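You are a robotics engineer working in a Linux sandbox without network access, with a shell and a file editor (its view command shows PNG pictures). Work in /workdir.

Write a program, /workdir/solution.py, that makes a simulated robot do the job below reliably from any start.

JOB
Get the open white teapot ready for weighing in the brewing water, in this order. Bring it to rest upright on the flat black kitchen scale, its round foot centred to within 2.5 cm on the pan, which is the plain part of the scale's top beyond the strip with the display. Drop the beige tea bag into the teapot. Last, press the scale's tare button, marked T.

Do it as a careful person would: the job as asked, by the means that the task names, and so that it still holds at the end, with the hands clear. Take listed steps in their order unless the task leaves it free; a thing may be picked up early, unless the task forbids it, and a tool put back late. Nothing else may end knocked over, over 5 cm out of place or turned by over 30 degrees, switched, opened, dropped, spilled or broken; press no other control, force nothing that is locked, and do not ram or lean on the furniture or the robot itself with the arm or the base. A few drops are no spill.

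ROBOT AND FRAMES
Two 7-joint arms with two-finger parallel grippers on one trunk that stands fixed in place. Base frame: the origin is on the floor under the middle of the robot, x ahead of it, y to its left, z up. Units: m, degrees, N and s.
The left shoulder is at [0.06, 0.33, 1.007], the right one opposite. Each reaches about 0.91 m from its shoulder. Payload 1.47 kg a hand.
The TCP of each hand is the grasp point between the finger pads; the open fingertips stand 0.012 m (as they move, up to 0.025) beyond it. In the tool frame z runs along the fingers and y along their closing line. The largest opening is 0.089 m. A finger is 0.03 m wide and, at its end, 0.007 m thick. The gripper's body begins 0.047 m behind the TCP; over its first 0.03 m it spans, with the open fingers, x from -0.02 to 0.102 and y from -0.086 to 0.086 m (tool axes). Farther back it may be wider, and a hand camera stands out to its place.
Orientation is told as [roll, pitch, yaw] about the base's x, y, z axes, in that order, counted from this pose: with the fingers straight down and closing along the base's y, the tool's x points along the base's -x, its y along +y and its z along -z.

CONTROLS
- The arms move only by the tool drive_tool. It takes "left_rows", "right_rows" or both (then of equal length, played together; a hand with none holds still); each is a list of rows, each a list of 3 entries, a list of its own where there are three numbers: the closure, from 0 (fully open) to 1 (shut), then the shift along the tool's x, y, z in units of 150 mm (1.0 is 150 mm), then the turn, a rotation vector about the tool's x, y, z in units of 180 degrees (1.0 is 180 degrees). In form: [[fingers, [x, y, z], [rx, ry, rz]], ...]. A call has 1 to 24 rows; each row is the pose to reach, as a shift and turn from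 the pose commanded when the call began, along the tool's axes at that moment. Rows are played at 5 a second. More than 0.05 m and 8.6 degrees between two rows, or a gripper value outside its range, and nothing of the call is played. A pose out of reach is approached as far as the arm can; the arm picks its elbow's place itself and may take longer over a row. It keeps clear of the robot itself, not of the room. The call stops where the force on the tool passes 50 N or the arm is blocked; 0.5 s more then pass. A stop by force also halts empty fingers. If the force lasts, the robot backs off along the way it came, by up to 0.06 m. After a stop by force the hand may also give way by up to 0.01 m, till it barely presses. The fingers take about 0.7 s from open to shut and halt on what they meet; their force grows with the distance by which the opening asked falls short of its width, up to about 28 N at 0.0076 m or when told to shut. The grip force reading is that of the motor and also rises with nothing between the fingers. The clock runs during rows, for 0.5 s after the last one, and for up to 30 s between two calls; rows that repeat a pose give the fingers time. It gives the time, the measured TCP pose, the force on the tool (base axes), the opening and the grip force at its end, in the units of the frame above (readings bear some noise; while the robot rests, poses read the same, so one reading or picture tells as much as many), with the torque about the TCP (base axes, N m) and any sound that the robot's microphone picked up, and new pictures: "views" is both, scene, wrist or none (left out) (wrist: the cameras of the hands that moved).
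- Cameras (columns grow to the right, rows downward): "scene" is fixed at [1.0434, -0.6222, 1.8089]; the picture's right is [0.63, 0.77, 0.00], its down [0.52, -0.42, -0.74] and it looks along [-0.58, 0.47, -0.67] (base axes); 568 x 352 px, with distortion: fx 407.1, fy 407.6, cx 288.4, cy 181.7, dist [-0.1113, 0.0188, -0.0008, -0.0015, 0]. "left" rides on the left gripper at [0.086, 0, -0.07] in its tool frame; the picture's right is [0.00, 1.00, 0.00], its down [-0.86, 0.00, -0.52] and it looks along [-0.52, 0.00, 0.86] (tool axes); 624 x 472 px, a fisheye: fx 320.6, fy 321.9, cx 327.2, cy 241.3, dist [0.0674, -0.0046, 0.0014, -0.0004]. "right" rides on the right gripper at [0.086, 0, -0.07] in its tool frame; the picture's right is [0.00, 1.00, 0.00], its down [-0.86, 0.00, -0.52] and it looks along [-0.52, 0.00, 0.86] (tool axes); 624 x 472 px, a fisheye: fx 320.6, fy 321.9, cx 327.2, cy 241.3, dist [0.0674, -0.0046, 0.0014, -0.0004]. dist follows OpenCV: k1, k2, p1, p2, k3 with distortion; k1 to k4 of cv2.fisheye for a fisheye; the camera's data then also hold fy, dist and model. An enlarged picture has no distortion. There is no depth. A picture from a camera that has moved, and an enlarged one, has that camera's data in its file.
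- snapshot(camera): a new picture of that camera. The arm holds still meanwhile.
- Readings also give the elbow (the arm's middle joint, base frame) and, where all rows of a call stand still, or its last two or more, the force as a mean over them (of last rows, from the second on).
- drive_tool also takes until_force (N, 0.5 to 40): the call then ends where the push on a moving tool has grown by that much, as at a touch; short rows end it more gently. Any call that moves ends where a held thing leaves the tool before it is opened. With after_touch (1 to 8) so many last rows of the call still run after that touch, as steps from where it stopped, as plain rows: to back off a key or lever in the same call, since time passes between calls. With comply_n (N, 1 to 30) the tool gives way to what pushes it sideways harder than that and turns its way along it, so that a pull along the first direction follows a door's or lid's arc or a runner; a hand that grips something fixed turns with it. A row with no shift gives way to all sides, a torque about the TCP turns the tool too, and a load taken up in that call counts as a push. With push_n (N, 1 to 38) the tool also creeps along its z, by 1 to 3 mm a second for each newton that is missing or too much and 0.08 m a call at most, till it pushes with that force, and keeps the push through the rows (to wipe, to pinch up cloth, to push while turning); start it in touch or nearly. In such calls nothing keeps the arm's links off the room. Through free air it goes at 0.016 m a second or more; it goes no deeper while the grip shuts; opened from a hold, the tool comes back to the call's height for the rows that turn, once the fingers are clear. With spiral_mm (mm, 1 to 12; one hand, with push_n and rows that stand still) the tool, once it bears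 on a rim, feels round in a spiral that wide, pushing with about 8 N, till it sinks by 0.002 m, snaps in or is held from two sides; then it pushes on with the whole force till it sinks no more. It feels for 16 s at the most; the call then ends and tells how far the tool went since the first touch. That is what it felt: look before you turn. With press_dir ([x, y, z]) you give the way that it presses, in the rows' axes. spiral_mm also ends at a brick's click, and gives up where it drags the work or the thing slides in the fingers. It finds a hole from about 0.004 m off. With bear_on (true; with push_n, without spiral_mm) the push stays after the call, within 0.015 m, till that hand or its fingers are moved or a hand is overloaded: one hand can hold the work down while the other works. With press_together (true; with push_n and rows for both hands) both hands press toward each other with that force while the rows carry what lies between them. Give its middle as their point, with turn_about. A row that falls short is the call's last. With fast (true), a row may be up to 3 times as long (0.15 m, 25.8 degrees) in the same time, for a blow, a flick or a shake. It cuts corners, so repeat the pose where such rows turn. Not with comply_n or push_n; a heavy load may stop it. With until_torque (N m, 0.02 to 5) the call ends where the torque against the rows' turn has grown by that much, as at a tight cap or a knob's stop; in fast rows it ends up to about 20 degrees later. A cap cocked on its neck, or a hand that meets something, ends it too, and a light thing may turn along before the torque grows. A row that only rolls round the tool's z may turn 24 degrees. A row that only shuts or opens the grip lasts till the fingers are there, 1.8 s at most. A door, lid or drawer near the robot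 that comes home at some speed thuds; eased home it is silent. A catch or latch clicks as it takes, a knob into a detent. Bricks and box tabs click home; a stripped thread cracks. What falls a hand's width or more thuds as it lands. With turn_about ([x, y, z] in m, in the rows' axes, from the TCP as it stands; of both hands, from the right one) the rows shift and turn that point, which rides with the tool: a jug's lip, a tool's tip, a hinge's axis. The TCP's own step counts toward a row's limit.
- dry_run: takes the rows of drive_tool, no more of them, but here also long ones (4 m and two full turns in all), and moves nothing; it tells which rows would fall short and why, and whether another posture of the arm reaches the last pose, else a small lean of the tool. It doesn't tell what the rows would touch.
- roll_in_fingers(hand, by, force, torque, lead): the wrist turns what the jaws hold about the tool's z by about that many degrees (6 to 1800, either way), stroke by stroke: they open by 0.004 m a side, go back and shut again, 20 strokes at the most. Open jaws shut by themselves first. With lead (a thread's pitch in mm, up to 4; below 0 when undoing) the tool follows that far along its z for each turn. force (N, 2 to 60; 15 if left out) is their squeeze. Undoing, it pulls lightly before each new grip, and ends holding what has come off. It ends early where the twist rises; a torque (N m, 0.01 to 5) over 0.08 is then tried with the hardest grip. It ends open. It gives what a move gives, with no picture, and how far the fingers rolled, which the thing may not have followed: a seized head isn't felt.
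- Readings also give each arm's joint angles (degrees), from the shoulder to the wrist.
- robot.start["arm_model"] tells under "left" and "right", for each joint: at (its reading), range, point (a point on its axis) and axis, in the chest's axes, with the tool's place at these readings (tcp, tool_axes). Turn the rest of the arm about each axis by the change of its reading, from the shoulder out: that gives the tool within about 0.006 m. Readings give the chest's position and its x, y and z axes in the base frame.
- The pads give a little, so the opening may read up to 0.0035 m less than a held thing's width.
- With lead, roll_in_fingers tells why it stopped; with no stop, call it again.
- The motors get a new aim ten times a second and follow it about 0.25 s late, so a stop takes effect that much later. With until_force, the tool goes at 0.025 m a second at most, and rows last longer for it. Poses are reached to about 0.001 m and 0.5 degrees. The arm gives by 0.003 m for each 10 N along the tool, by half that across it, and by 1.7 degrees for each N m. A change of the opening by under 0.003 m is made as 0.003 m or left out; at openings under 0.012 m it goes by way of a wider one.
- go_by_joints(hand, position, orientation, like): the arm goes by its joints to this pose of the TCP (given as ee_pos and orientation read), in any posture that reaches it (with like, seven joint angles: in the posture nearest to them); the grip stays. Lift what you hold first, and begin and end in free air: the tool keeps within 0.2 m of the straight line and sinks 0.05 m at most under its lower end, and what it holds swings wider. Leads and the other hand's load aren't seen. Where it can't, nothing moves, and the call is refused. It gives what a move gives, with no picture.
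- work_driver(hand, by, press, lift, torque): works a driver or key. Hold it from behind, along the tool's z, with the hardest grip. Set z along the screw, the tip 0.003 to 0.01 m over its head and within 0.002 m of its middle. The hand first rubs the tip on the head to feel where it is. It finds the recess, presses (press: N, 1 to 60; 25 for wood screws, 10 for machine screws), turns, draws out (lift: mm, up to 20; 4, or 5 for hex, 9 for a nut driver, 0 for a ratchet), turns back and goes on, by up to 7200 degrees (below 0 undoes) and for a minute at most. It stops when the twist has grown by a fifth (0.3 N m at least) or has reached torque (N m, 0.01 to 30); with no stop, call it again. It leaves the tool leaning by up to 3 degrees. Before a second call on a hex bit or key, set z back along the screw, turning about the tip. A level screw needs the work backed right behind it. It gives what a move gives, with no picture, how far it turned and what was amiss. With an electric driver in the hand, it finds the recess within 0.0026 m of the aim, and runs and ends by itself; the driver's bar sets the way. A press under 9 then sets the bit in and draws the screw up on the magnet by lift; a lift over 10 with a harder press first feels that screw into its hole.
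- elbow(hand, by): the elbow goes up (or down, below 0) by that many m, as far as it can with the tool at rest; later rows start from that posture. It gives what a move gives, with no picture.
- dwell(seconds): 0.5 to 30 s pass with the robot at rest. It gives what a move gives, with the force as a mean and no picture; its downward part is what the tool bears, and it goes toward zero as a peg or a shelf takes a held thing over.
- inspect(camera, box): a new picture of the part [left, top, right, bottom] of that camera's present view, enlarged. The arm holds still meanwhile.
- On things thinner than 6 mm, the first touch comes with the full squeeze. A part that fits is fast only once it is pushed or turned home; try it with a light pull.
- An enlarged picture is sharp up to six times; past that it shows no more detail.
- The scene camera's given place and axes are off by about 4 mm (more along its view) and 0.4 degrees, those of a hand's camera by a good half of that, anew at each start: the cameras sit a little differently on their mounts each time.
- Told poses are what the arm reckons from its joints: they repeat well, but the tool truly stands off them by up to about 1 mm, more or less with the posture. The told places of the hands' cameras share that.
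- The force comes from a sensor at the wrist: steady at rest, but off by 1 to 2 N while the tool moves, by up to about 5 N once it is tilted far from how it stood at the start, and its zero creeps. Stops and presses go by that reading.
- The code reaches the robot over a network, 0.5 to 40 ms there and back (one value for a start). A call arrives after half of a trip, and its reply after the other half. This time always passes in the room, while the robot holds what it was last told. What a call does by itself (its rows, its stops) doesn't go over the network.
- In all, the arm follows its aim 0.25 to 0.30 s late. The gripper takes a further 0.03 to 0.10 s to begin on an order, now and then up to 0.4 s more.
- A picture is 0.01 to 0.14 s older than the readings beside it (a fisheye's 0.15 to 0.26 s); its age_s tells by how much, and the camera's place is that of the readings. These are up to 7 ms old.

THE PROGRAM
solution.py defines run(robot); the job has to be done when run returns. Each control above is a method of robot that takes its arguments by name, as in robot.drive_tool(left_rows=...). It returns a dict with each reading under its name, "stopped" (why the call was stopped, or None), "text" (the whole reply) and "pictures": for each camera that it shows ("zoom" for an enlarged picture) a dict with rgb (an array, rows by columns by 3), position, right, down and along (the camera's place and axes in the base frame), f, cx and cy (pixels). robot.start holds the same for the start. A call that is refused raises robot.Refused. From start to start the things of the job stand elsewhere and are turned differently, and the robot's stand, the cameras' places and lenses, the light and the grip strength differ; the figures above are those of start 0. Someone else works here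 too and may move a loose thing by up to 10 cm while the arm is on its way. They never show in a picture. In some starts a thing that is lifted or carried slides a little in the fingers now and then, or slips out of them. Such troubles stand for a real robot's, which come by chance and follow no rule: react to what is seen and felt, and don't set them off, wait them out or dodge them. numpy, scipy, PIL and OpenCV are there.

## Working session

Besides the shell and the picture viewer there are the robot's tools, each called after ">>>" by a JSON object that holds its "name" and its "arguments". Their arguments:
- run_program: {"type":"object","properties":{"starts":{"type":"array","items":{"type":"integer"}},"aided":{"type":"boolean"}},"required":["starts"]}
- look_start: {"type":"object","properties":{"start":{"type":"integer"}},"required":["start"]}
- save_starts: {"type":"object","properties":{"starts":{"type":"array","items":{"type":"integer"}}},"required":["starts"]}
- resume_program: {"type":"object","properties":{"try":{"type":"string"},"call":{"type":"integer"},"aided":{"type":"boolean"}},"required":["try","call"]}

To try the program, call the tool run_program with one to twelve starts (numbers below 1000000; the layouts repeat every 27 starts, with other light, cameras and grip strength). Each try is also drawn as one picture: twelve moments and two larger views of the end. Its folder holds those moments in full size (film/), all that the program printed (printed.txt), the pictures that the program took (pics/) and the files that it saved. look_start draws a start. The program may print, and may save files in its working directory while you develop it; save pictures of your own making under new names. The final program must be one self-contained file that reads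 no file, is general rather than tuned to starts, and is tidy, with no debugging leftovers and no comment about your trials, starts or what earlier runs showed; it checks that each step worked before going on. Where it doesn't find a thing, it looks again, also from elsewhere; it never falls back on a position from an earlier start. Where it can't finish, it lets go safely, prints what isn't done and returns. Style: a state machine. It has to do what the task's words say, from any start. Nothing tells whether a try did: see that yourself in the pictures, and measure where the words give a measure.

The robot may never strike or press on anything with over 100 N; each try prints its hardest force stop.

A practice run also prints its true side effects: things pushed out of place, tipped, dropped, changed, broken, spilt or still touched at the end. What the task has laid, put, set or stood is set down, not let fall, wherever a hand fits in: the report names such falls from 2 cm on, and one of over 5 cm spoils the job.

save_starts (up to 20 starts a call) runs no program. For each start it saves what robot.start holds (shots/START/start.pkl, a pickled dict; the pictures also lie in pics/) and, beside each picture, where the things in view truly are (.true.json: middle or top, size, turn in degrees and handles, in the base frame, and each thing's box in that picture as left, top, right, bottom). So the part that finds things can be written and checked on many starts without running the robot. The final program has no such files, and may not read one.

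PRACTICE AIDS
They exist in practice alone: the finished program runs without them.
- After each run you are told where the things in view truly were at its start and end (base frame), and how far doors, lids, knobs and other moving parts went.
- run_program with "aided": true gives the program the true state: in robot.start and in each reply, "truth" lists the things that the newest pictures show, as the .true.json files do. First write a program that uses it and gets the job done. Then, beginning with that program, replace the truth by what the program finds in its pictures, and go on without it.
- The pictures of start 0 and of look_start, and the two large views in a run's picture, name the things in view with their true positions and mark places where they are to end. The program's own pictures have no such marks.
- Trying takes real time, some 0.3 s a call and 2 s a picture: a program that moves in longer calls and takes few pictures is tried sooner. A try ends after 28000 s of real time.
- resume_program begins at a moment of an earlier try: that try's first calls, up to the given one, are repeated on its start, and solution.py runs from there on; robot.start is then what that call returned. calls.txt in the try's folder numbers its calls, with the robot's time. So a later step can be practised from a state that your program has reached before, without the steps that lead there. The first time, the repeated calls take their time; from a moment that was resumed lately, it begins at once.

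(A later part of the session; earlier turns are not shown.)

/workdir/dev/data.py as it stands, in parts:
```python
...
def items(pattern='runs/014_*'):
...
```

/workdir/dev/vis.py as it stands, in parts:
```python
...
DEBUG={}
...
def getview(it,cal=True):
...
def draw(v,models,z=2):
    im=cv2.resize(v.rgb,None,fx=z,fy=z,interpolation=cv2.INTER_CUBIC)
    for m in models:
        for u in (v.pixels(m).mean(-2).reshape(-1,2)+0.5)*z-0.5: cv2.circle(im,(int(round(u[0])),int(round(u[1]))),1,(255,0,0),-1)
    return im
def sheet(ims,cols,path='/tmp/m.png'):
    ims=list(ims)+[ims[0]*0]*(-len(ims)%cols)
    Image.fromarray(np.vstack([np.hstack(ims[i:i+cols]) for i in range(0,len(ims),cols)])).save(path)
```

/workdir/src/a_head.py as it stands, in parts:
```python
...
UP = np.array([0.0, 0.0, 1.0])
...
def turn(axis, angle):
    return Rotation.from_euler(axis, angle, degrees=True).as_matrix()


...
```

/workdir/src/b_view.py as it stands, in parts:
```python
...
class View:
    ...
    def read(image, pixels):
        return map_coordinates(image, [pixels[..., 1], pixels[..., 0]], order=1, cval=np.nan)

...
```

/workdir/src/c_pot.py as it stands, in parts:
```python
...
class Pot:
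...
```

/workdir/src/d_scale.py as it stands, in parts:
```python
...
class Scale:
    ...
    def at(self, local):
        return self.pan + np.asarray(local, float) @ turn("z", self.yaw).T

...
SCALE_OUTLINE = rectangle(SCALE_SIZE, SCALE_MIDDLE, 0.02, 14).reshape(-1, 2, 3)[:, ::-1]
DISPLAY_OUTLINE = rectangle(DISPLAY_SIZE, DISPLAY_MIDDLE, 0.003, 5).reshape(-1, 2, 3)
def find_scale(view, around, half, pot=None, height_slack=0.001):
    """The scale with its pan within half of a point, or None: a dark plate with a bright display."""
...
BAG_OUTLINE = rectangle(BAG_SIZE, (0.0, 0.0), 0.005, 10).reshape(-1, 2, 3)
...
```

```bash
cd /workdir && cat src/g_job.py
```

```text
# ---------------------------------------------------------------- the job

WORKTOP_GUESSES = (0.90, 0.95, 0.85)
LOOKOUT_X, LOOKOUT_Z = 0.50, 1.20
LOOKOUT_Y = {"left": 0.24, "right": -0.15}
OTHER_LOOKOUTS = ((-0.06, 0.10, 0.0, 0.0, 50.0), (0.0, -0.04, 0.04, 10.0, 55.0), (-0.04, 0.14, 0.05, -25.0, 55.0))
POT_REACH = 0.77
CARRY_GAP = 0.014
CENTRED, CENTRED_AT_WORST = 0.012, 0.020
RIM_OPENING = 0.023
BAG_SQUEEZE = 0.007
TRIES = {"survey": 12, "reach_for_pot": 14, "reach_for_bag": 8, "press_tare": 4, "recover": 6}


def rim_pose(pot, azimuth, tilt):
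    """The tool's pose with the far side of the rim between its fingers, one over the other.

    At a tilt of 45 degrees the pads lie flat on the pot's shoulder and carry it level.
    """
    axes = pot.lean @ aim(azimuth, tilt) @ turn("z", 90)
    return pot.foot + pot.lean @ (0.041 * heading(azimuth) + 0.112 * UP) - 0.003 * axes[:, 2], axes


class Job:
    """The state machine. Each state is a method that returns the next state, or None at the end."""

    def __init__(self, robot):
        self.arms = [Arm(robot, "right"), Arm(robot, "left")]
        self.robot = robot
        self.arm = self.arms[1]
        self.scale = self.pot = self.bag = self.goal = None
        self.wood = {}
        self.holding = None
        self.azimuth = self.empty_lift = 0.0
        self.placings = 0
        self.pot_placed = self.bag_dropped = self.tared = False

    def run(self):
        state, visits = self.unfold, Counter()
        while state:
            name = state.__name__
            visits[name] += 1
            try:
                if visits[name] > TRIES.get(name, 20):
                    raise Stuck(f"too many tries at {name}")
                state = state()
            except (Trouble, self.robot.Refused) as trouble:
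                print(f"{name}: {trouble}")
                state = self.recover
            except Stuck as reason:
                print(f"Giving up: {reason}.")
                state = None
        self.finish()

    # ---- helpers

    def other(self, arm):
        return self.arms[1 - self.arms.index(arm)]

    def nearest(self, point):
        return min(self.arms, key=lambda arm: apart(arm.shoulder, point))

    def lookout(self, arm, ahead=0.0, out=0.0, up=0.0, swing=0.0, tilt=45.0):
        """A pose in front of the worktop from which the hand's camera overlooks it."""
        return (np.array([LOOKOUT_X + ahead, LOOKOUT_Y[arm.name] + out * arm.side, LOOKOUT_Z + up]),
                aim((-8 - swing) * arm.side, tilt))

    def withdraw(self, arm, *offsets):
        """Takes an empty hand up, clear of the things, and to a lookout."""
        if self.scale:
            arm.rise(self.scale.worktop + 0.2)
        arm.move(*self.lookout(arm, *offsets), FULL_OPENING)

    def make_way(self, arm):
        """Puts a hand out to its side, with its camera still on the work."""
        self.withdraw(arm, -0.08, 0.16, -0.03, 24.0, 62.0)

    def search(self, what, find, first):
        """Looks with each hand, from one lookout after another, till find sees its thing."""
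        for offsets in ((), *OTHER_LOOKOUTS):
            for arm in (first, self.other(first)):
                self.withdraw(arm, *offsets)
                view = arm.look()
                found = find(arm, view, np.array([view.eye[0] + 0.2, view.eye[1], 0.0]))
                if found:
                    return found
        raise Stuck(f"the {what} is nowhere to be seen")

    def note_scale(self, view, half=0.12):
        """Brings the scale's place up to date from a picture. True if the picture shows it."""
        scale = find_scale(view, self.scale.pan, half, self.pot)
        if scale:
            self.scale = scale
        return scale is not None

    def scale_moved(self, view):
        """Takes a passing sight of the scale into account only if it has plainly been moved."""
        scale = find_scale(view, self.scale.pan, 0.12, self.pot)
        moved = scale is not None and apart(scale.pan, self.scale.pan) > 0.018
        self.scale = scale if moved else self.scale
        return moved

    def wood_seen_by(self, arm, view):
        if arm.name not in self.wood:
            self.wood[arm.name] = wood_colour(view, self.scale)
        return self.wood[arm.name]

    def pot_offset(self):
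        return apart(self.pot.foot, self.scale.pan)

    def press_pose(self):
        """The arm and tool axes that leave most room to the pot at the button, and that room."""
        button, options = self.scale.at(BUTTON), []
        for arm in self.arms:
            for swing in (8, -10, 25, -25):
                axes = aim(arm.toward(button) - swing * arm.side, 45)
                room = self.pot.distance(hand_points(by_fingertips(button, axes, 0.0), axes, 0.0))
                if apart(arm.shoulder, button) < POT_REACH + 0.04:
                    options.append((min(room, 0.02) - 1e-4 * abs(swing - 8), arm, axes, room))
        if not options:
            raise Stuck("the tare button is out of reach")
        return max(options, key=lambda option: option[0])[1:]

    def pot_stands_well(self):
        """Upright in the pan's middle, with room for a finger at the button."""
        limit = CENTRED if self.placings < 3 and not self.bag_dropped else CENTRED_AT_WORST
        on_pan = abs(self.pot.foot[2] - self.scale.pan[2]) < 0.009
        return on_pan and self.pot.tilt < 6 and self.pot_offset() < limit and self.press_pose()[2] > 0.004

    def inspect_pot(self, arm):
        """Looks at the pot and the scale from above. The picture, or None if one of them is missing."""
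        azimuth = arm.toward(self.pot.foot)
        arm.rise(self.scale.worktop + 0.2)
        arm.move(self.pot.foot - 0.045 * heading(azimuth) + 0.23 * UP, aim(azimuth, 45), FULL_OPENING)
        view = arm.look()
        pot = find_pot(view, self.pot.foot, 0.13)
        if pot is None:
            return None
        self.pot = pot
        return view if self.note_scale(view) else None

    # ---- states: finding the things

    def unfold(self):
        for arm in self.arms:
            arm.unfold(*self.lookout(arm))
        return self.survey

    def survey(self):
        def scale_in(arm, view, around):
            heights = [self.scale.worktop] if self.scale else WORKTOP_GUESSES
            for height in heights:
                pot = find_pot(view, around + height * UP, 0.4)
                scale = find_scale(view, around + (height + SCALE_HEIGHT) * UP, 0.35, pot, 0.001 if self.scale else 0.03)
                if scale:
                    return scale
            return None

        for arm in self.arms:
            self.withdraw(arm)
        self.scale = self.search("scale", scale_in, self.arms[1])
        self.pot = self.search("teapot", lambda arm, view, around: find_pot(view, around + self.scale.worktop * UP, 0.4),
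                               self.nearest(self.pot.foot) if self.pot else self.arms[0])
        return self.check_pot if self.pot_offset() < CENTRED_AT_WORST else self.reach_for_pot

    # ---- states: the teapot

    def plan_carry(self):
        """The hand nearest to the scale takes the pot there; beyond its reach the other brings it closer."""
        arm = self.nearest(self.scale.pan)
        if apart(arm.shoulder, self.pot.foot) < POT_REACH + (0.01 if arm is self.arm else 0.0):
            return arm, self.scale.pan
        corners = self.scale.at(rectangle(SCALE_SIZE, SCALE_MIDDLE, 0.0, 1)).reshape(-1, 3)
        beside = arm.side * ((arm.side * corners[:, 1]).min() - 0.105)
        return self.other(arm), np.array([corners[:, 0].min() + 0.055, beside, self.scale.worktop])

    def carry_azimuths(self, arm, goal):
        """The fingers' azimuths at the pot and at the goal: along the arm, turning the pot little."""
        here, there = arm.toward(self.pot.foot), arm.toward(goal)
        here += np.clip((there - here) / 2, -10, 10)
        return here, there + np.clip(here - there, -10, 10)

    def reach_for_pot(self):
        """Brings the fingers over the rim, looking again at each stop till the pot stays put."""
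        self.pot_placed = self.tared = False
        arm, self.goal = self.plan_carry()
        self.arm = arm
        self.make_way(self.other(arm))
        arm.rise(self.pot.foot[2] + 0.2)
        standoff = 0.15
        for _ in range(6):
            self.azimuth = self.carry_azimuths(arm, self.goal)[0]
            tcp, axes = rim_pose(self.pot, self.azimuth, 35)
            arm.move(tcp - standoff * axes[:, 2], axes, RIM_OPENING)
            view = arm.look()
            pot = find_pot(view, self.pot.foot, 0.15)
            if pot is None:
                if standoff > 0.1:
                    break
                standoff = 0.15
                continue
            if pot.tilt < 5:
                pot.axis = UP
            if standoff < 0.1:
                pot.yaw = self.pot.yaw
            moved = np.linalg.norm(pot.foot - self.pot.foot)
            self.pot = pot
            if self.scale_moved(view) or self.plan_carry()[0] is not arm:
                return self.reach_for_pot
            if standoff < 0.1 and moved < 0.006:
                return self.grip_pot
            if moved > 0.02:
                arm.rise(pot.foot[2] + 0.2)
            standoff = 0.06 if moved < 0.02 else 0.15
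        return self.survey

    def grip_pot(self):
        arm, pot = self.arm, self.pot
        self.empty_lift = arm.lift
        tcp, axes = rim_pose(pot, self.azimuth, 35)
        arm.move(tcp - 0.055 * axes[:, 2], axes)
        if arm.move(tcp, step=0.01, until_force=4) and np.linalg.norm(arm.tcp - tcp) > 0.004:
            arm.back_off(0.06, step=0.01)
            return self.reach_for_pot
        self.holding = "pot"
        arm.move(*rim_pose(pot, self.azimuth, 40), 0.014, swing=2)
        arm.move(*rim_pose(pot, self.azimuth, 45), 0.0, swing=2, hold=3)
        if not 0.003 < arm.width < 0.011:
            self.release_pot()
            return self.reach_for_pot
        return self.carry_pot

    def held_pot(self):
        """Checks by width and weight that the pot hangs in the hand, and sees how it hangs."""
        arm = self.arm
        view = arm.look()
        if arm.width < 0.003 or self.empty_lift - arm.lift < 0.45 * POT_WEIGHT:
            raise Trouble("the teapot doesn't hang in the fingers")
        seen = fit_pot(view, self.pot.at(BALL_HEIGHT), 0.1)
        if seen and np.linalg.norm(seen.foot - self.pot.foot) < 0.04:
            self.pot = Pot(seen.foot, seen.axis, self.pot.yaw)

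    def carry_to(self, foot, swing=0.0, level=False, **how):
        """Moves the held pot's foot to a place, turning it about the vertical or setting it level."""
        arm, pot = self.arm, self.pot
        change = turn("z", swing) @ (pot.lean.T if level else np.eye(3))
        before = arm.tcp, arm.axes
        try:
            return arm.move(foot + change @ (arm.tcp - pot.foot), change @ arm.axes, swing=3, **how)
        finally:
            change = arm.axes @ before[1].T
            self.pot = Pot(arm.tcp + change @ (pot.foot - before[0]), change @ pot.axis,
                           pot.yaw + bearing(change[:, 0]))

    def hover(self, point, floor):
        """The foot's place over a point with its lowest edge a small gap above a floor."""
        return np.array([point[0], point[1], floor + CARRY_GAP + 0.04 * np.sin(np.radians(self.pot.tilt))])

    def carry_pot(self):
        """Carries the pot just above what is under it, so that a slip does no harm."""
        arm, onto_scale = self.arm, self.arm is self.nearest(self.scale.pan)
        near_scale = self.scale.clearance(self.pot.foot) < 0.075
        floor = self.scale.pan[2] if near_scale else self.scale.worktop
        self.carry_to(self.hover(self.pot.foot, floor), level=True, step=0.005)
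        self.held_pot()
        if onto_scale and not near_scale:
            path = np.linspace(self.pot.foot, self.scale.pan, 40)
            edge = next(point for point in path if self.scale.clearance(point) < 0.075)
            self.carry_to(self.hover(edge, floor), step=0.02)
            self.held_pot()
            floor = self.scale.pan[2]
        self.carry_to(self.hover(self.pot.foot, floor), level=self.pot.tilt > 4, step=0.006)
        swing = self.goal_swing() if onto_scale else self.carry_azimuths(arm, self.goal)[1] - self.azimuth
        self.carry_to(self.hover(self.goal, floor), swing, step=0.02)
        if onto_scale and self.scale_moved(self.other(arm).look()):
            self.goal = self.scale.pan
            self.carry_to(self.hover(self.goal, floor), step=0.02)
        self.held_pot()
        self.carry_to(self.hover(self.goal, floor), level=self.pot.tilt > 4, step=0.006)
        self.set_pot_down()
        self.placings += onto_scale
        return self.check_pot if onto_scale else self.reach_for_pot


    def goal_swing(self):
        """The least turn of the pot that suits the arm and keeps handle and spout off the button."""
        there = self.arm.toward(self.goal)
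        button = bearing(self.scale.at(BUTTON) - self.scale.pan)

        def cost(swing):
            crowding = max(0.0, 25 - abs(wrap(self.pot.yaw + swing - button, 180.0)))
            strain = max(0.0, abs(self.azimuth + swing - there) - 10)
            return 3 * crowding + strain * (1 + strain / 20) + 0.1 * abs(swing)

        return float(min(np.arange(-60, 61), key=cost))

    def set_pot_down(self):
        """Lowers the pot till its weight is taken over, then lets go."""
        depth = self.pot.foot[2] - self.scale.worktop + 0.012
        if not self.carry_to(self.pot.foot - depth * UP, step=0.003, until_force=5):
            print("No touch felt under the teapot.")
        self.release_pot()

    def release_pot(self):
        """Opens while steepening the fingers, which keeps the knuckles off the rim, and draws them out."""
        arm = self.arm
        for opening, steepen in ((0.014, 4), (0.020, 5)):
            arm.move(axes=arm.axes @ turn("x", -steepen), opening=opening, swing=1.5, hold=1)
        self.holding = None
        arm.back_off(0.06, step=0.01)
        arm.back_off(0.04)

    def check_pot(self):
        self.arm = self.nearest(self.scale.pan)
        self.make_way(self.other(self.arm))
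        view = self.inspect_pot(self.arm)
        if view is None:
            return self.survey
        self.bag_dropped = bag_inside(view, self.pot)
        self.pot_placed = self.pot_stands_well()
        if not self.pot_placed:
            return self.reach_for_pot
        return self.press_tare if self.bag_dropped else self.seek_bag

    # ---- states: the tea bag

    def bag_in(self, arm, view, around, half):
        """The bag near a point, on the worktop or on the scale."""
        for floor in (self.scale.worktop, self.scale.pan[2]):
            bag = find_bag(view, self.wood_seen_by(arm, view), np.r_[around[:2], floor + BAG_HEIGHT], half, self.pot)
            if bag and (self.scale.clearance(bag.middle) < 0) == (floor > self.scale.worktop):
                return bag
        return None

    def seek_bag(self):
        self.bag = self.search("tea bag", lambda arm, view, around: self.bag_in(arm, view, around, 0.35), self.arm)
        return self.reach_for_bag

    def bag_grip(self, arm):
        """Tool axes and the bag's width between the fingers: along the arm, and clear of the pot."""
        options = []
        for quarter, tilt in itertools.product(range(4), (40, 55, 30)):
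            azimuth, width = self.bag.yaw + 90 * quarter, BAG_SIZE[1 - quarter % 2]
            swing, axes = abs(wrap(azimuth - arm.toward(self.bag.middle))), aim(azimuth, tilt)
            tcp = by_fingertips(self.bag.middle - BAG_HEIGHT * UP, axes, width + 0.02)
            room = self.pot.distance(hand_points(tcp, axes, width + 0.02))
            if swing < 75:
                options.append((min(room, 0.012) - 1e-4 * (swing + abs(tilt - 40)), axes, width, room))
        _, axes, width, room = max(options, key=lambda option: option[0])
        if room < 0:
            raise Stuck("the tea bag lies too close to the teapot to be taken")
        return axes, width

    def reach_for_bag(self):
        """Brings the open fingers over the bag, looking again at each stop till it stays put."""
        arm = self.arm = self.nearest(self.bag.middle)
        self.make_way(self.other(arm))
        close = False
        for _ in range(6):
            axes, width = self.bag_grip(arm)
            if close:
                arm.move(by_fingertips(self.bag.middle, axes, width) - 0.065 * axes[:, 2], axes, width + 0.022)
            else:
                arm.move(self.bag.middle + [-0.14, 0.0, 0.24], aim(0, 40), FULL_OPENING)
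            bag = self.bag_in(arm, arm.look(), self.bag.middle, 0.13)
            if bag is None:
                if not close:
                    break
                close = False
                continue
            moved, turned = apart(bag.middle, self.bag.middle), abs(wrap(bag.yaw - self.bag.yaw, 180.0))
            self.bag = bag
            if close and moved < 0.008 and turned < 10:
                return self.grip_bag
            close = moved < 0.02
        return self.seek_bag

    def holds_bag(self, view):
        arm = self.arm
        return bag_between(view, self.wood[arm.name], arm.tcp, arm.axes, arm.width)

    def grip_bag(self):
        """Feels for the surface beside the bag and pinches it lightly; a full squeeze would tear it."""
        arm = self.arm
        axes, width = self.bag_grip(arm)
        under = by_fingertips(self.bag.middle - BAG_HEIGHT * UP, axes, arm.opening)
        arm.move(under + 0.02 * UP, axes, step=0.015)
        if not arm.move(under - 0.01 * UP, step=0.003, until_force=3) or arm.tcp[2] > under[2] + 0.007:
            arm.back_off(0.06)
            return self.reach_for_bag
        pinch = width - BAG_SQUEEZE
        grown = finger_length(pinch) - finger_length(arm.opening)
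        arm.move(arm.tcp + 0.0015 * UP - grown * axes[:, 2])
        arm.move(opening=pinch, hold=3)
        self.holding = "bag"
        arm.move(arm.tcp + 0.01 * UP, step=0.01)
        arm.back_off(0.05, step=0.02)
        return self.drop_bag if self.holds_bag(arm.look()) else self.lost_bag

    def drop_bag(self):
        arm = self.arm
        azimuth = arm.toward(self.pot.foot)
        axes = aim(azimuth, 45)
        arm.move([arm.tcp[0], arm.tcp[1], self.pot.foot[2] + 0.17], axes, step=0.03)
        view = arm.look()
        if not self.holds_bag(view):
            return self.lost_bag
        pot = find_pot(view, self.pot.foot, 0.13)
        if pot and apart(pot.foot, self.pot.foot) > 0.015:
            raise Trouble("the teapot has been moved")
        mouth = by_fingertips(self.pot.foot + (MOUTH_HEIGHT + 0.006) * UP, axes, arm.opening)
        arm.move(mouth + 0.03 * UP, step=0.03)
        arm.move(mouth, step=0.01, until_force=4)
        arm.move(opening=arm.opening + 0.022, hold=4)
        self.holding = None
        arm.back_off(0.04)
        return self.check_pot

    def lost_bag(self):
        print("The tea bag isn't in the fingers.")
        self.holding = None
        return self.check_pot

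    # ---- states: the tare button

    def read_scale(self, arm, axes):
        """Looks at the button and the display from close by. Whether a weight shows, or None."""
        button = self.scale.at(BUTTON)
        arm.move(by_fingertips(button, axes, 0.0) - 0.10 * axes[:, 2] + 0.05 * UP, axes, FULL_OPENING)
        arm.rest(1.5)
        view = arm.look()
        pot = find_pot(view, self.pot.foot, 0.13)
        if pot is None or apart(pot.foot, self.pot.foot) > 0.008 or not self.note_scale(view, 0.02):
            raise Trouble("the teapot and the scale aren't where they were")
        return shows_weight(view, self.scale, pot)

    def press_tare(self):
        arm, axes, _ = self.press_pose()
        self.arm = arm
        self.make_way(self.other(arm))
        self.read_scale(arm, axes)
        top = by_fingertips(self.scale.at(BUTTON), axes, 0.0)
        arm.move(top - 0.015 * axes[:, 2] + 0.03 * UP, opening=0.0, hold=3)
        arm.move(top + 0.008 * UP, step=0.015, hold=1)
        arm.move(top - 0.014 * UP, step=0.002, until_force=8)
        clicked = "click" in arm.reply["text"]
        arm.move(top - 0.015 * axes[:, 2] + 0.03 * UP, step=0.015)
        weight = self.read_scale(arm, axes)
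        self.tared = clicked if weight is None else not weight
        return None if self.tared else self.press_tare

    # ---- states: trouble and the end

    def put_bag_down(self):
        arm = self.arm
        if self.holds_bag(arm.look()):
            axes, width = self.bag_grip(arm)
            under = by_fingertips(self.bag.middle - BAG_HEIGHT * UP, axes, arm.opening)
            arm.move(under - 0.1 * axes[:, 2], axes)
            arm.move(under + 0.02 * UP)
            arm.move(under, step=0.003, until_force=3)
            arm.move(opening=width + 0.02, hold=3)
            arm.back_off(0.06)
        self.holding = None

    def let_go(self):
        """Sets down what a hand still holds."""
        arm = self.arm
        arm.rest()
        if self.holding == "bag":
            self.put_bag_down()
        elif self.holding == "pot" and arm.width > 0.003 and self.empty_lift - arm.lift > 0.45 * POT_WEIGHT:
            self.set_pot_down()
        elif self.holding == "pot":
            self.release_pot()
        else:
            arm.back_off(0.03, step=0.01)

    def recover(self):
        self.let_go()
        return self.survey

    def finish(self):
        try:
            if not self.tared:
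                self.let_go()
            for arm in (self.arm, self.other(self.arm)):
                self.withdraw(arm)
        except (Trouble, Stuck, self.robot.Refused) as trouble:
            print(f"The hands could not be withdrawn: {trouble}")
        steps = {"teapot centred on the scale": self.pot_placed, "tea bag in the teapot": self.bag_dropped,
                 "tare pressed": self.tared}
        missing = [step for step, done in steps.items() if not done]
        print("Not done: " + "; ".join(missing) if missing else "Done: " + "; ".join(steps))


def run(robot):
    Job(robot).run()
```

```bash
cd /workdir && cat runs/016_start16/full.txt | head -120
```

```text
[2 7.2] STATE survey
[7 10.6]     camera_error [ 0.0014 -0.0034  0.0023] 
[7 10.6]     find_pot pot [ 0.672  -0.0143  0.9107] tilt 1.0 yaw 2 [0.92 1.  ]
[7 10.6]     find_scale scale [0.7273 0.1806 0.9289] yaw -1.9 [2.69 1.  ]
[10 15.2]     camera_error [-0.0016 -0.0001  0.0028] 
[10 15.2]     find_pot pot [ 0.673  -0.0163  0.9095] tilt 0.5 yaw -2 [0.9 1. ]
[10 15.2] STATE reach_for_pot
[14 22.0]     find_pot pot [ 0.674  -0.0163  0.9102] tilt 0.7 yaw 0 [0.93 1.  ]
[14 22.0]     find_scale scale [0.7286 0.1753 0.9288] yaw -3.0 [2.65 0.9 ]
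[17 26.5]     find_pot pot [ 0.6731 -0.0157  0.9104] tilt 0.4 yaw -2 [0.89 1.  ]
[17 26.5]     find_scale None 
[17 26.5] STATE grip_pot
[21 35.2] STATE carry_pot
[24 37.7]     held_pot pot [ 0.6697 -0.0159  0.9208] tilt 1.5 yaw 0 lift -6.3 w 0.0065 [1. 1.]
[27 40.2]     held_pot pot [0.6818 0.0248 0.926 ] tilt 1.6 yaw 0 lift -6.1 w 0.0065 [1.   0.83]
[31 45.1]     find_scale scale [0.7259 0.1566 0.9288] yaw -2.8 [2.19 0.8 ]
[34 48.4]     held_pot pot [0.7258 0.1569 0.944 ] tilt 1.4 yaw 0 lift -6.1 w 0.0065 [1.   0.83]
[40 57.5]     set_pot_down pot [0.7262 0.1564 0.9271] tilt 1.4 yaw 0 lift -0.2 w 0.0203 [1.   0.83]
[40 57.5] STATE check_pot
[44 63.5]     find_pot pot [0.7261 0.1567 0.9268] tilt 0.1 yaw 0 [0.88 1.  ]
[44 63.5]     find_scale scale [0.7282 0.1802 0.9281] yaw -1.8 [2.92 1.  ]
[44 63.5]     bag_inside False 0.0
[44 63.5] STATE reach_for_pot
[48 69.8]     find_pot pot [0.728  0.1572 0.9281] tilt 0.6 yaw 0 [0.89 1.  ]
[48 69.8]     find_scale None [1.32 0.41]
[51 74.1]     find_pot pot [0.7266 0.1577 0.9277] tilt 0.3 yaw -4 [0.74 1.  ]
[51 74.1]     find_scale None 
[51 74.1] STATE grip_pot
[55 82.2] STATE carry_pot
[58 84.7]     held_pot pot [0.7228 0.1588 0.9408] tilt 2.4 yaw 0 lift -6.2 w 0.0056 [1. 1.]
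[62 87.6]     find_scale scale [0.7262 0.1581 0.9288] yaw -4.2 [2.21 0.8 ]
[65 91.1]     held_pot pot [0.7258 0.1579 0.9438] tilt 2.6 yaw 0 lift -6.0 w 0.0056 [1.   0.83]
[71 99.9]     set_pot_down pot [0.7267 0.1583 0.9277] tilt 2.6 yaw 0 lift -0.3 w 0.0200 [1.   0.83]
[71 99.9] STATE check_pot
[75 105.0]     find_pot pot [0.7263 0.1586 0.9268] tilt 0.1 yaw 0 [0.88 1.  ]
[75 105.0]     find_scale scale [0.7281 0.1804 0.9285] yaw -1.8 [2.9 1. ]
[75 105.0]     bag_inside False 0.0
[75 105.0] STATE reach_for_pot
[79 112.1]     find_pot pot [0.7282 0.1588 0.9285] tilt 0.7 yaw -2 [0.93 1.  ]
[79 112.1]     find_scale scale [0.7291 0.1794 0.9286] yaw -2.3 [2.15 0.94]
[82 116.6]     find_pot pot [0.7272 0.1592 0.9276] tilt 0.3 yaw -4 [0.74 1.  ]
[82 116.6]     find_scale None 
[82 116.6] STATE grip_pot
[86 125.2] STATE carry_pot
[89 127.6]     held_pot pot [0.7227 0.1586 0.9409] tilt 3.0 yaw -2 lift -5.9 w 0.0056 [1.   0.83]
[93 130.7]     find_scale scale [0.7262 0.1572 0.9286] yaw -2.8 [2.22 0.81]
[96 134.2]     held_pot pot [0.7259 0.1573 0.9449] tilt 3.1 yaw -2 lift -6.1 w 0.0056 [1.   0.83]
[102 143.9]     set_pot_down pot [0.7266 0.1573 0.9269] tilt 2.9 yaw -2 lift 0.3 w 0.0200 [1.   0.83]
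[102 143.9] STATE check_pot
[106 148.9]     find_pot pot [0.7279 0.1578 0.927 ] tilt 0.2 yaw 0 [0.88 1.  ]
[106 148.9]     find_scale scale [0.7282 0.18   0.9283] yaw -1.8 [2.92 1.  ]
[106 148.9]     bag_inside False 0.0
[106 148.9] STATE reach_for_pot
[110 155.4]     find_pot pot [0.7288 0.1583 0.9285] tilt 0.8 yaw -2 [0.91 1.  ]
[110 155.4]     find_scale scale [0.7289 0.1789 0.9285] yaw -2.5 [2.24 0.94]
[113 159.8]     find_pot pot [0.7279 0.1587 0.9274] tilt 0.4 yaw -4 [0.72 1.  ]
[113 159.8]     find_scale None 
[113 159.8] STATE grip_pot
[117 168.5] STATE carry_pot
[120 171.6]     held_pot pot [0.723  0.1579 0.9411] tilt 2.5 yaw -2 lift -6.4 w 0.0059 [0.93 0.83]
[124 174.5]     find_scale scale [0.7261 0.1577 0.9291] yaw -4.0 [2.2 0.8]
[127 178.0]     held_pot pot [0.7257 0.1577 0.945 ] tilt 2.4 yaw -2 lift -6.3 w 0.0059 [1.   0.62]
[133 187.6]     set_pot_down pot [0.726  0.1579 0.9272] tilt 2.4 yaw -2 lift 0.0 w 0.0200 [1.   0.62]
[133 187.6] STATE check_pot
[137 193.4]     find_pot pot [0.7269 0.1585 0.927 ] tilt 0.1 yaw -2 [0.88 1.  ]
[137 193.4]     find_scale scale [0.7284 0.1801 0.9285] yaw -1.7 [2.84 1.  ]
[137 193.4]     bag_inside False 0.0
[137 193.4] STATE reach_for_pot
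[141 199.8]     find_pot pot [0.7284 0.159  0.9278] tilt 0.7 yaw -2 [0.91 1.  ]
[141 199.8]     find_scale scale [0.7291 0.1792 0.9283] yaw -2.5 [2.2  0.94]
[144 203.6]     find_pot pot [0.7269 0.1595 0.9279] tilt 0.5 yaw -4 [0.79 1.  ]
[144 203.6]     find_scale None 
[144 203.6] STATE grip_pot
[148 211.5] STATE carry_pot
[151 213.9]     held_pot pot [0.7223 0.1598 0.9409] tilt 3.0 yaw -2 lift -6.4 w 0.0056 [0.93 0.83]
[155 216.9]     find_scale scale [0.7262 0.157  0.9286] yaw -2.9 [2.24 0.79]
[158 220.3]     held_pot pot [0.7252 0.1576 0.9442] tilt 3.1 yaw -2 lift -6.2 w 0.0056 [0.87 0.83]
[164 230.0]     set_pot_down pot [0.7266 0.1559 0.927 ] tilt 3.0 yaw -2 lift 0.1 w 0.0200 [0.87 0.83]
[164 230.0] STATE check_pot
[168 235.8]     find_pot pot [0.7267 0.1571 0.9269] tilt 0.0 yaw -2 [0.85 1.  ]
[168 235.8]     find_scale scale [0.7281 0.18   0.9281] yaw -1.8 [2.84 1.  ]
[168 235.8]     bag_inside False 0.0
[168 235.8] STATE reach_for_pot
[172 242.2]     find_pot pot [0.7282 0.1577 0.928 ] tilt 0.8 yaw -4 [0.91 1.  ]
[172 242.2]     find_scale scale [0.7287 0.1793 0.9282] yaw -2.4 [2.59 0.98]
[175 245.9]     find_pot pot [0.7273 0.158  0.9275] tilt 0.4 yaw -6 [0.77 0.97]
[175 245.9]     find_scale None 
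[175 245.9] STATE grip_pot
[179 253.6] STATE carry_pot
[182 256.0]     held_pot pot [0.7224 0.1574 0.9405] tilt 3.0 yaw -4 lift -6.3 w 0.0056 [0.93 0.83]
[186 258.9]     find_scale scale [0.7264 0.1577 0.9285] yaw -3.2 [2.2  0.82]
[189 262.3]     held_pot pot [0.7259 0.158  0.9435] tilt 3.1 yaw -4 lift -6.1 w 0.0056 [1.   0.83]
[195 272.0]     set_pot_down pot [0.7269 0.1581 0.9266] tilt 3.1 yaw -4 lift 0.0 w 0.0200 [1.   0.83]
[195 272.0] STATE check_pot
[199 277.9]     find_pot pot [0.7271 0.1589 0.9268] tilt 0.0 yaw -4 [0.88 1.  ]
[199 277.9]     find_scale scale [0.7284 0.18   0.9283] yaw -1.8 [2.78 1.  ]
[199 277.9]     bag_inside False 0.0
[199 277.9] STATE reach_for_pot
[203 284.2]     find_pot pot [0.7283 0.1596 0.9282] tilt 0.8 yaw -4 [0.91 1.  ]
[203 284.2]     find_scale scale [0.7289 0.1792 0.9285] yaw -2.6 [2.74 0.98]
[206 288.6]     find_pot pot [0.7273 0.16   0.9278] tilt 0.4 yaw -6 [0.82 0.97]
[206 288.6]     find_scale None 
[206 288.6] STATE grip_pot
[210 297.1] STATE carry_pot
[213 299.4]     held_pot pot [0.7241 0.1624 0.9361] tilt 2.6 yaw -4 lift -5.9 w 0.0059 [0.93 0.57]
[217 302.4]     find_scale scale [0.7258 0.1579 0.9296] yaw -4.8 [2.25 0.74]
[220 306.4]     held_pot pot [0.7257 0.1577 0.9452] tilt 1.8 yaw -4 lift -6.2 w 0.0059 [0.93 0.57]
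[226 316.5]     set_pot_down pot [0.7261 0.1576 0.924 ] tilt 1.9 yaw -4 lift 0.1 w 0.0200 [0.93 0.57]
[226 316.5] STATE check_pot
[230 321.5]     find_pot pot [0.7259 0.155  0.9273] tilt 0.2 yaw -4 [0.88 1.  ]
[230 321.5]     find_scale scale [0.7284 0.1799 0.9286] yaw -1.8 [2.89 1.  ]
[230 321.5]     bag_inside False 0.0
[230 321.5] STATE reach_for_pot
[234 328.0]     find_pot pot [0.727  0.1558 0.9285] tilt 0.7 yaw -6 [0.89 1.  ]
[234 328.0]     find_scale scale [0.7291 0.1793 0.9288] yaw -2.5 [2.56 0.94]
[237 332.5]     find_pot pot [0.7256 0.1565 0.9276] tilt 0.6 yaw -8 [0.74 1.  ]
[237 332.5]     find_scale None 
[237 332.5] STATE grip_pot
[241 341.0] STATE carry_pot
[244 343.5]     held_pot pot [0.7256 0.1565 0.9426] tilt 0.0 yaw -6 lift -6.3 w 0.0065 [0.87 0.22]
```

```bash
cd /workdir && cat runs/016_start17/full.txt | head -150; ls runs/016_start17 runs/016_start17/pics | head -120; cat dev/data.py
```

```text
[2 7.2] STATE survey
[7 10.6]     camera_error [ 0.0002 -0.0002 -0.0005] 
[7 10.6]     find_pot pot [ 0.6612 -0.1069  0.91  ] tilt 1.7 yaw 4 [0.9 1. ]
[7 10.6]     find_scale scale [0.7265 0.1322 0.9281] yaw -1.8 [2.62 0.97]
[10 15.2]     camera_error [0.0011 0.0001 0.0008] 
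[10 15.2]     find_pot pot [ 0.6632 -0.1114  0.9088] tilt 1.0 yaw 0 [0.92 1.  ]
[10 15.2] STATE reach_for_pot
[14 22.3]     find_pot pot [ 0.6644 -0.1121  0.9096] tilt 0.6 yaw 0 [0.91 1.  ]
[14 22.3]     find_scale None [1.46 0.56]
[17 26.3]     find_pot pot [ 0.7128 -0.1475  0.9098] tilt 0.3 yaw 0 [0.79 1.  ]
[17 26.3]     find_scale None 
[17 26.3] STATE reach_for_pot
[22 36.9]     find_pot pot [ 0.7126 -0.1459  0.9099] tilt 1.1 yaw -2 [0.89 1.  ]
[22 36.9]     find_scale None [1.39 0.41]
[25 40.6]     find_pot pot [ 0.7123 -0.1469  0.9091] tilt 0.4 yaw -2 [0.87 0.88]
[25 40.6]     find_scale None 
[25 40.6] STATE grip_pot
[29 48.3] STATE carry_pot
[32 50.9]     held_pot pot [ 0.7084 -0.1469  0.9233] tilt 1.0 yaw -2 lift -6.1 w 0.0065 [0.87 1.  ]
[36 55.4]     held_pot pot [ 0.6526 -0.0602  0.924 ] tilt 1.0 yaw -2 lift -5.7 w 0.0065 [0.87 1.  ]
[42 64.7]     set_pot_down pot [ 0.6512 -0.0592  0.9092] tilt 0.9 yaw -2 lift -0.6 w 0.0200 [0.87 1.  ]
[42 64.7] STATE reach_for_pot
[47 74.1]     find_pot pot [ 0.6532 -0.0588  0.9098] tilt 0.8 yaw -2 [0.93 1.  ]
[47 74.1]     find_scale scale [0.7277 0.1277 0.9284] yaw -2.9 [2.53 0.89]
[50 78.3]     find_pot pot [ 0.6521 -0.058   0.9094] tilt 0.1 yaw -6 [0.84 0.85]
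[50 78.3]     find_scale None 
[50 78.3] STATE grip_pot
[54 86.9] STATE carry_pot
[57 89.3]     held_pot pot [ 0.6497 -0.0574  0.9227] tilt 0.6 yaw -2 lift -5.8 w 0.0068 [1. 1.]
[60 91.7]     held_pot pot [ 0.6634 -0.0234  0.9247] tilt 0.7 yaw -2 lift -5.8 w 0.0068 [0.93 1.  ]
[64 96.5]     find_scale scale [0.7229 0.124  0.9283] yaw -3.4 [2.22 1.  ]
[66 99.0]     held_pot pot [0.7269 0.1316 0.9423] tilt 0.8 yaw -2 lift -5.9 w 0.0068 [0.93 1.  ]
[72 108.0]     set_pot_down pot [0.727  0.1318 0.9271] tilt 0.8 yaw -2 lift 0.3 w 0.0203 [0.93 1.  ]
[72 108.0] STATE check_pot
[76 113.2]     find_pot pot [0.7281 0.1323 0.9271] tilt 0.5 yaw 0 [0.88 1.  ]
[76 113.2]     find_scale scale [0.7279 0.1309 0.9278] yaw -2.0 [2.06 1.  ]
[76 113.2]     bag_inside False 0.0
[76 113.2] STATE seek_bag
[79 117.4]     find_bag bag [0.6496 0.3213 0.9178] yaw 20.2 [0.92 1.  ]
[79 117.4] STATE reach_for_bag
[83 121.7]     find_bag bag [0.6493 0.3211 0.9178] yaw 20.2 [0.93 1.  ]
[86 124.7]     find_bag None [0.68 0.48]
[86 124.7]     find_bag bag [0.6471 0.3193 0.9358] yaw 19.0 [0.62 0.85]
[89 128.2]     find_bag bag [0.6491 0.3214 0.9178] yaw 20.3 [0.93 1.  ]
[92 131.5]     find_bag None [0.69 0.48]
[92 131.5]     find_bag bag [0.6468 0.3198 0.9358] yaw 19.9 [0.63 0.9 ]
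[95 135.1]     find_bag bag [0.649  0.3208 0.9178] yaw 20.5 [0.91 1.  ]
[98 138.2]     find_bag None [0.7  0.55]
[98 138.2]     find_bag bag [0.6466 0.3192 0.9358] yaw 20.0 [0.62 0.98]
[98 138.2] STATE seek_bag
[102 142.7]     find_bag bag [0.6498 0.3213 0.9178] yaw 20.3 [0.91 1.  ]
[102 142.7] STATE reach_for_bag
[106 147.0]     find_bag bag [0.6491 0.3211 0.9178] yaw 20.5 [0.9 1. ]
[109 150.2]     find_bag None [0.69 0.5 ]
[109 150.2]     find_bag bag [0.6465 0.3194 0.9358] yaw 20.0 [0.61 0.88]
[112 153.6]     find_bag bag [0.649  0.3211 0.9178] yaw 20.3 [0.9 1. ]
[115 156.6]     find_bag None [0.7  0.57]
[115 156.6]     find_bag bag [0.6465 0.3194 0.9358] yaw 19.9 [0.62 1.  ]
[118 159.8]     find_bag bag [0.6488 0.3207 0.9178] yaw 20.3 [0.89 1.  ]
[121 162.9]     find_bag None [0.7  0.52]
[121 162.9]     find_bag bag [0.6467 0.3196 0.9358] yaw 20.2 [0.63 0.95]
[121 162.9] STATE seek_bag
[125 167.5]     find_bag bag [0.6492 0.3214 0.9178] yaw 20.3 [0.89 1.  ]
[125 167.5] STATE reach_for_bag
[129 171.7]     find_bag bag [0.6493 0.3211 0.9178] yaw 20.0 [0.9 1. ]
[132 174.7]     find_bag None [0.7  0.52]
[132 174.7]     find_bag None [0.63 0.8 ]
[135 178.2]     find_bag bag [0.6489 0.3212 0.9178] yaw 20.3 [0.92 1.  ]
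[138 181.2]     find_bag None [0.67 0.42]
[138 181.2]     find_bag bag [0.6468 0.3197 0.9358] yaw 20.0 [0.58 0.88]
[141 184.5]     find_bag bag [0.6488 0.3212 0.9178] yaw 20.4 [0.89 1.  ]
[144 187.5]     find_bag None [0.68 0.6 ]
[144 187.5]     find_bag bag [0.6467 0.3195 0.9358] yaw 19.7 [0.64 0.82]
[144 187.5] STATE seek_bag
[148 191.9]     find_bag bag [0.6492 0.3214 0.9178] yaw 20.1 [0.93 1.  ]
[148 191.9] STATE reach_for_bag
[152 196.3]     find_bag bag [0.649  0.321  0.9178] yaw 20.0 [0.85 1.  ]
[155 199.5]     find_bag None [0.68 0.52]
[155 199.5]     find_bag bag [0.6467 0.3196 0.9358] yaw 20.2 [0.64 1.  ]
[158 202.7]     find_bag bag [0.6492 0.3211 0.9178] yaw 20.0 [0.92 1.  ]
[161 205.7]     find_bag None [0.71 0.48]
[161 205.7]     find_bag bag [0.6465 0.3195 0.9358] yaw 20.1 [0.64 1.  ]
[164 209.2]     find_bag bag [0.6491 0.3209 0.9178] yaw 20.3 [0.93 1.  ]
[167 212.1]     find_bag None [0.67 0.5 ]
[167 212.1]     find_bag bag [0.6465 0.3193 0.9358] yaw 20.0 [0.58 1.  ]
[167 212.1] STATE seek_bag
[171 217.0]     find_bag bag [0.6493 0.3215 0.9178] yaw 20.1 [0.92 1.  ]
[171 217.0] STATE reach_for_bag
[175 221.2]     find_bag bag [0.6494 0.3208 0.9178] yaw 20.3 [0.91 1.  ]
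[178 224.3]     find_bag None [0.68 0.42]
[178 224.3]     find_bag bag [0.6465 0.3195 0.9358] yaw 20.0 [0.6 1. ]
[181 227.5]     find_bag bag [0.649  0.3211 0.9178] yaw 20.0 [0.89 1.  ]
[184 230.6]     find_bag None [0.69 0.42]
[184 230.6]     find_bag bag [0.6463 0.3194 0.9358] yaw 19.7 [0.62 1.  ]
[187 234.0]     find_bag bag [0.6491 0.3212 0.9178] yaw 20.4 [0.84 1.  ]
[190 237.3]     find_bag None [0.68 0.42]
[190 237.3]     find_bag bag [0.6466 0.3194 0.9358] yaw 20.2 [0.6 1. ]
[190 237.3] STATE seek_bag
[194 241.9]     find_bag bag [0.6493 0.3214 0.9178] yaw 20.1 [0.91 1.  ]
[194 241.9] STATE reach_for_bag
[198 246.2]     find_bag bag [0.6493 0.3212 0.9178] yaw 19.9 [0.92 1.  ]
[201 249.4]     find_bag None [0.7  0.48]
[201 249.4]     find_bag None [0.63 0.78]
[204 252.8]     find_bag bag [0.6493 0.3211 0.9178] yaw 19.9 [0.91 1.  ]
[207 255.9]     find_bag None [0.7  0.52]
[207 255.9]     find_bag bag [0.6467 0.3196 0.9358] yaw 20.0 [0.64 0.9 ]
[210 259.1]     find_bag bag [0.6492 0.3211 0.9178] yaw 20.3 [0.9 1. ]
[213 262.2]     find_bag None [0.7 0.5]
[213 262.2]     find_bag bag [0.6464 0.3195 0.9358] yaw 20.2 [0.65 0.82]
[213 262.2] STATE seek_bag
[217 266.7]     find_bag bag [0.649  0.3215 0.9178] yaw 20.4 [0.91 1.  ]
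[217 266.7] STATE reach_for_bag
[221 270.9]     find_bag bag [0.6492 0.3211 0.9178] yaw 20.3 [0.89 1.  ]
[224 273.9]     find_bag None [0.71 0.48]
[224 273.9]     find_bag None [0.63 0.75]
[227 277.2]     find_bag bag [0.6492 0.3214 0.9178] yaw 19.8 [0.93 1.  ]
[230 280.3]     find_bag None [0.7  0.45]
[230 280.3]     find_bag bag [0.6469 0.3197 0.9358] yaw 19.6 [0.62 0.85]
[233 283.5]     find_bag bag [0.649  0.3209 0.9178] yaw 20.2 [0.93 1.  ]
[236 286.5]     find_bag None [0.7  0.52]
[236 286.5]     find_bag bag [0.6465 0.3195 0.9358] yaw 20.3 [0.63 1.  ]
[236 286.5] STATE seek_bag
[240 290.8]     find_bag bag [0.6494 0.3214 0.9178] yaw 20.2 [0.93 1.  ]
[240 290.8] STATE reach_for_bag
[244 295.0]     find_bag bag [0.6491 0.3212 0.9178] yaw 19.7 [0.92 1.  ]
[247 298.0]     find_bag None [0.71 0.42]
[247 298.0]     find_bag bag [0.6465 0.3193 0.9358] yaw 19.8 [0.63 1.  ]
[250 301.2]     find_bag bag [0.6491 0.3212 0.9178] yaw 20.4 [0.92 1.  ]
[253 304.3]     find_bag None [0.66 0.5 ]
[253 304.3]     find_bag bag [0.6466 0.3192 0.9358] yaw 20.2 [0.57 1.  ]
[256 307.6]     find_bag bag [0.6491 0.3209 0.9178] yaw 20.1 [0.92 1.  ]
[259 310.6]     find_bag None [0.7  0.68]
[259 310.6]     find_bag bag [0.6468 0.3196 0.9358] yaw 19.8 [0.63 0.88]
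[259 310.6] STATE seek_bag
[263 315.3]     find_bag bag [0.6493 0.3212 0.9178] yaw 20.3 [0.91 1.  ]
[263 315.3] Giving up: too many tries at reach_for_bag.
[267 321.4] Not done: tea bag in the teapot; tare pressed
runs/016_start17:
calls.txt
film
film.png
full.txt
log.pkl
pics
printed.txt
solution.py

runs/016_start17/pics:
000_left.json
000_left.png
000_right.json
000_right.png
000_scene.json
000_scene.png
008_left.json
008_left.png
012_right.json
012_right.png
017_left.json
017_left.png
021_left.json
021_left.png
027_right.json
027_right.png
031_right.json
031_right.png
040_right.json
040_right.png
044_right.json
044_right.png
059_left.json
059_left.png
062_left.json
062_left.png
071_left.json
071_left.png
074_left.json
074_left.png
079_right.json
079_right.png
082_left.json
082_left.png
094_left.json
094_left.png
097_left.json
097_left.png
102_left.json
102_left.png
105_left.json
105_left.png
109_left.json
109_left.png
112_left.json
112_left.png
116_left.json
116_left.png
119_left.json
119_left.png
124_left.json
124_left.png
128_left.json
128_left.png
132_left.json
132_left.png
135_left.json
135_left.png
138_left.json
138_left.png
142_left.json
142_left.png
145_left.json
145_left.png
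150_left.json
150_left.png
154_left.json
154_left.png
157_left.json
157_left.png
161_left.json
161_left.png
164_left.json
164_left.png
167_left.json
167_left.png
171_left.json
171_left.png
175_left.json
175_left.png
180_left.json
180_left.png
183_left.json
183_left.png
186_left.json
186_left.png
189_left.json
189_left.png
193_left.json
193_left.png
196_left.json
196_left.png
200_left.json
200_left.png
205_left.json
205_left.png
208_left.json
208_left.png
211_left.json
211_left.png
214_left.json
214_left.png
218_left.json
218_left.png
221_left.json
221_left.png
225_left.json
225_left.png
230_left.json
import glob,os,pickle,json,numpy as np
from PIL import Image
from lib0 import ori
def pic(path):
    d=json.load(open(path+'.json')); d['rgb']=np.array(Image.open(path+'.png').convert('RGB')); return d
def items(pattern='runs/014_*'):
    for r in sorted(glob.glob('/workdir/'+pattern)):
        if not os.path.exists(r+'/log.pkl'): continue
        L=pickle.load(open(r+'/log.pkl','rb')); T={}; last=None; S={}
        for n in sorted(L):
            o=L[n]
            if 'left_ee_pos' in o: last=o
            for t in o.get('truth') or []:
                T[t['name']+('_floor' if t['name']=='teapot' and 'top' in t else '')]=t
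            S[n]=(last,dict(T),o['call'])
        at=2
        for f in sorted(glob.glob(r+'/pics/*_left.json')+glob.glob(r+'/pics/*_right.json')):
            if '/000_' in f: continue
            d=json.load(open(f)); h=f.split('_')[-1][:-5]
            for n in sorted(S):
                o=S[n][0]
                if n>at and o and np.linalg.norm(np.array(o[h+'_ee_pos'])+ori(*o[h+'_orientation'])@[0.085,0,-0.069]-d['position'])<0.007:
                    at=n; yield dict(path=f[:-5],run=os.path.basename(r),n=int(os.path.basename(f)[:3]),call=n,cam=h,T=S[n][1],o=o); break
def tpot(t):
    a=np.radians(t['yaw']+180); u=np.array([np.cos(a),np.sin(a),0]); p=np.array(t['centre'])-0.004*u; p[2]=t['centre'][2]-0.059; return p
```

```bash
cd /workdir && cat > /tmp/v1.py <<'EOF'
exec(open('/workdir/dev/vis.py').read())
its=list(items('runs/016_start16'))
it=[i for i in its if i['call'] in (30,31)][0]; print(it['path'],it['call'])
v=getview(it)
pot=Pot(np.array([0.7282,0.18,0.944]),UP,0.0)
s=find_scale(v,np.array([0.7273,0.1806,0.9289]),0.12,pot); print(s,DEBUG.get('scale'))
model=np.concatenate([SCALE_OUTLINE,DISPLAY_OUTLINE])
a=draw(v,[s.at(model)] if s else [])
b=draw(v,[Scale(np.array([0.7282,0.18,0.928]),-2).at(model)])
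its=list(items('runs/016_start17'))
it=[i for i in its if i['call'] in (85,86)][0]; print(it['path'],it['call'])
v=getview(it)
e=BAG_OUTLINE@turn('z',20.2).T+np.array([0.6493,0.3211,0.9178])
c=draw(v,[e,e-0.008*UP])
sheet([a,c],2)
EOF
python /tmp/v1.py
```

```text
Traceback (most recent call last):
  File "/tmp/v1.py", line 3, in <module>
    it=[i for i in its if i['call'] in (30,31)][0]; print(it['path'],it['call'])
       ~~~~~~~~~~~~~~~~~~~~~~~~~~~~~~~~~~~~~~~~^^^
IndexError: list index out of range
```

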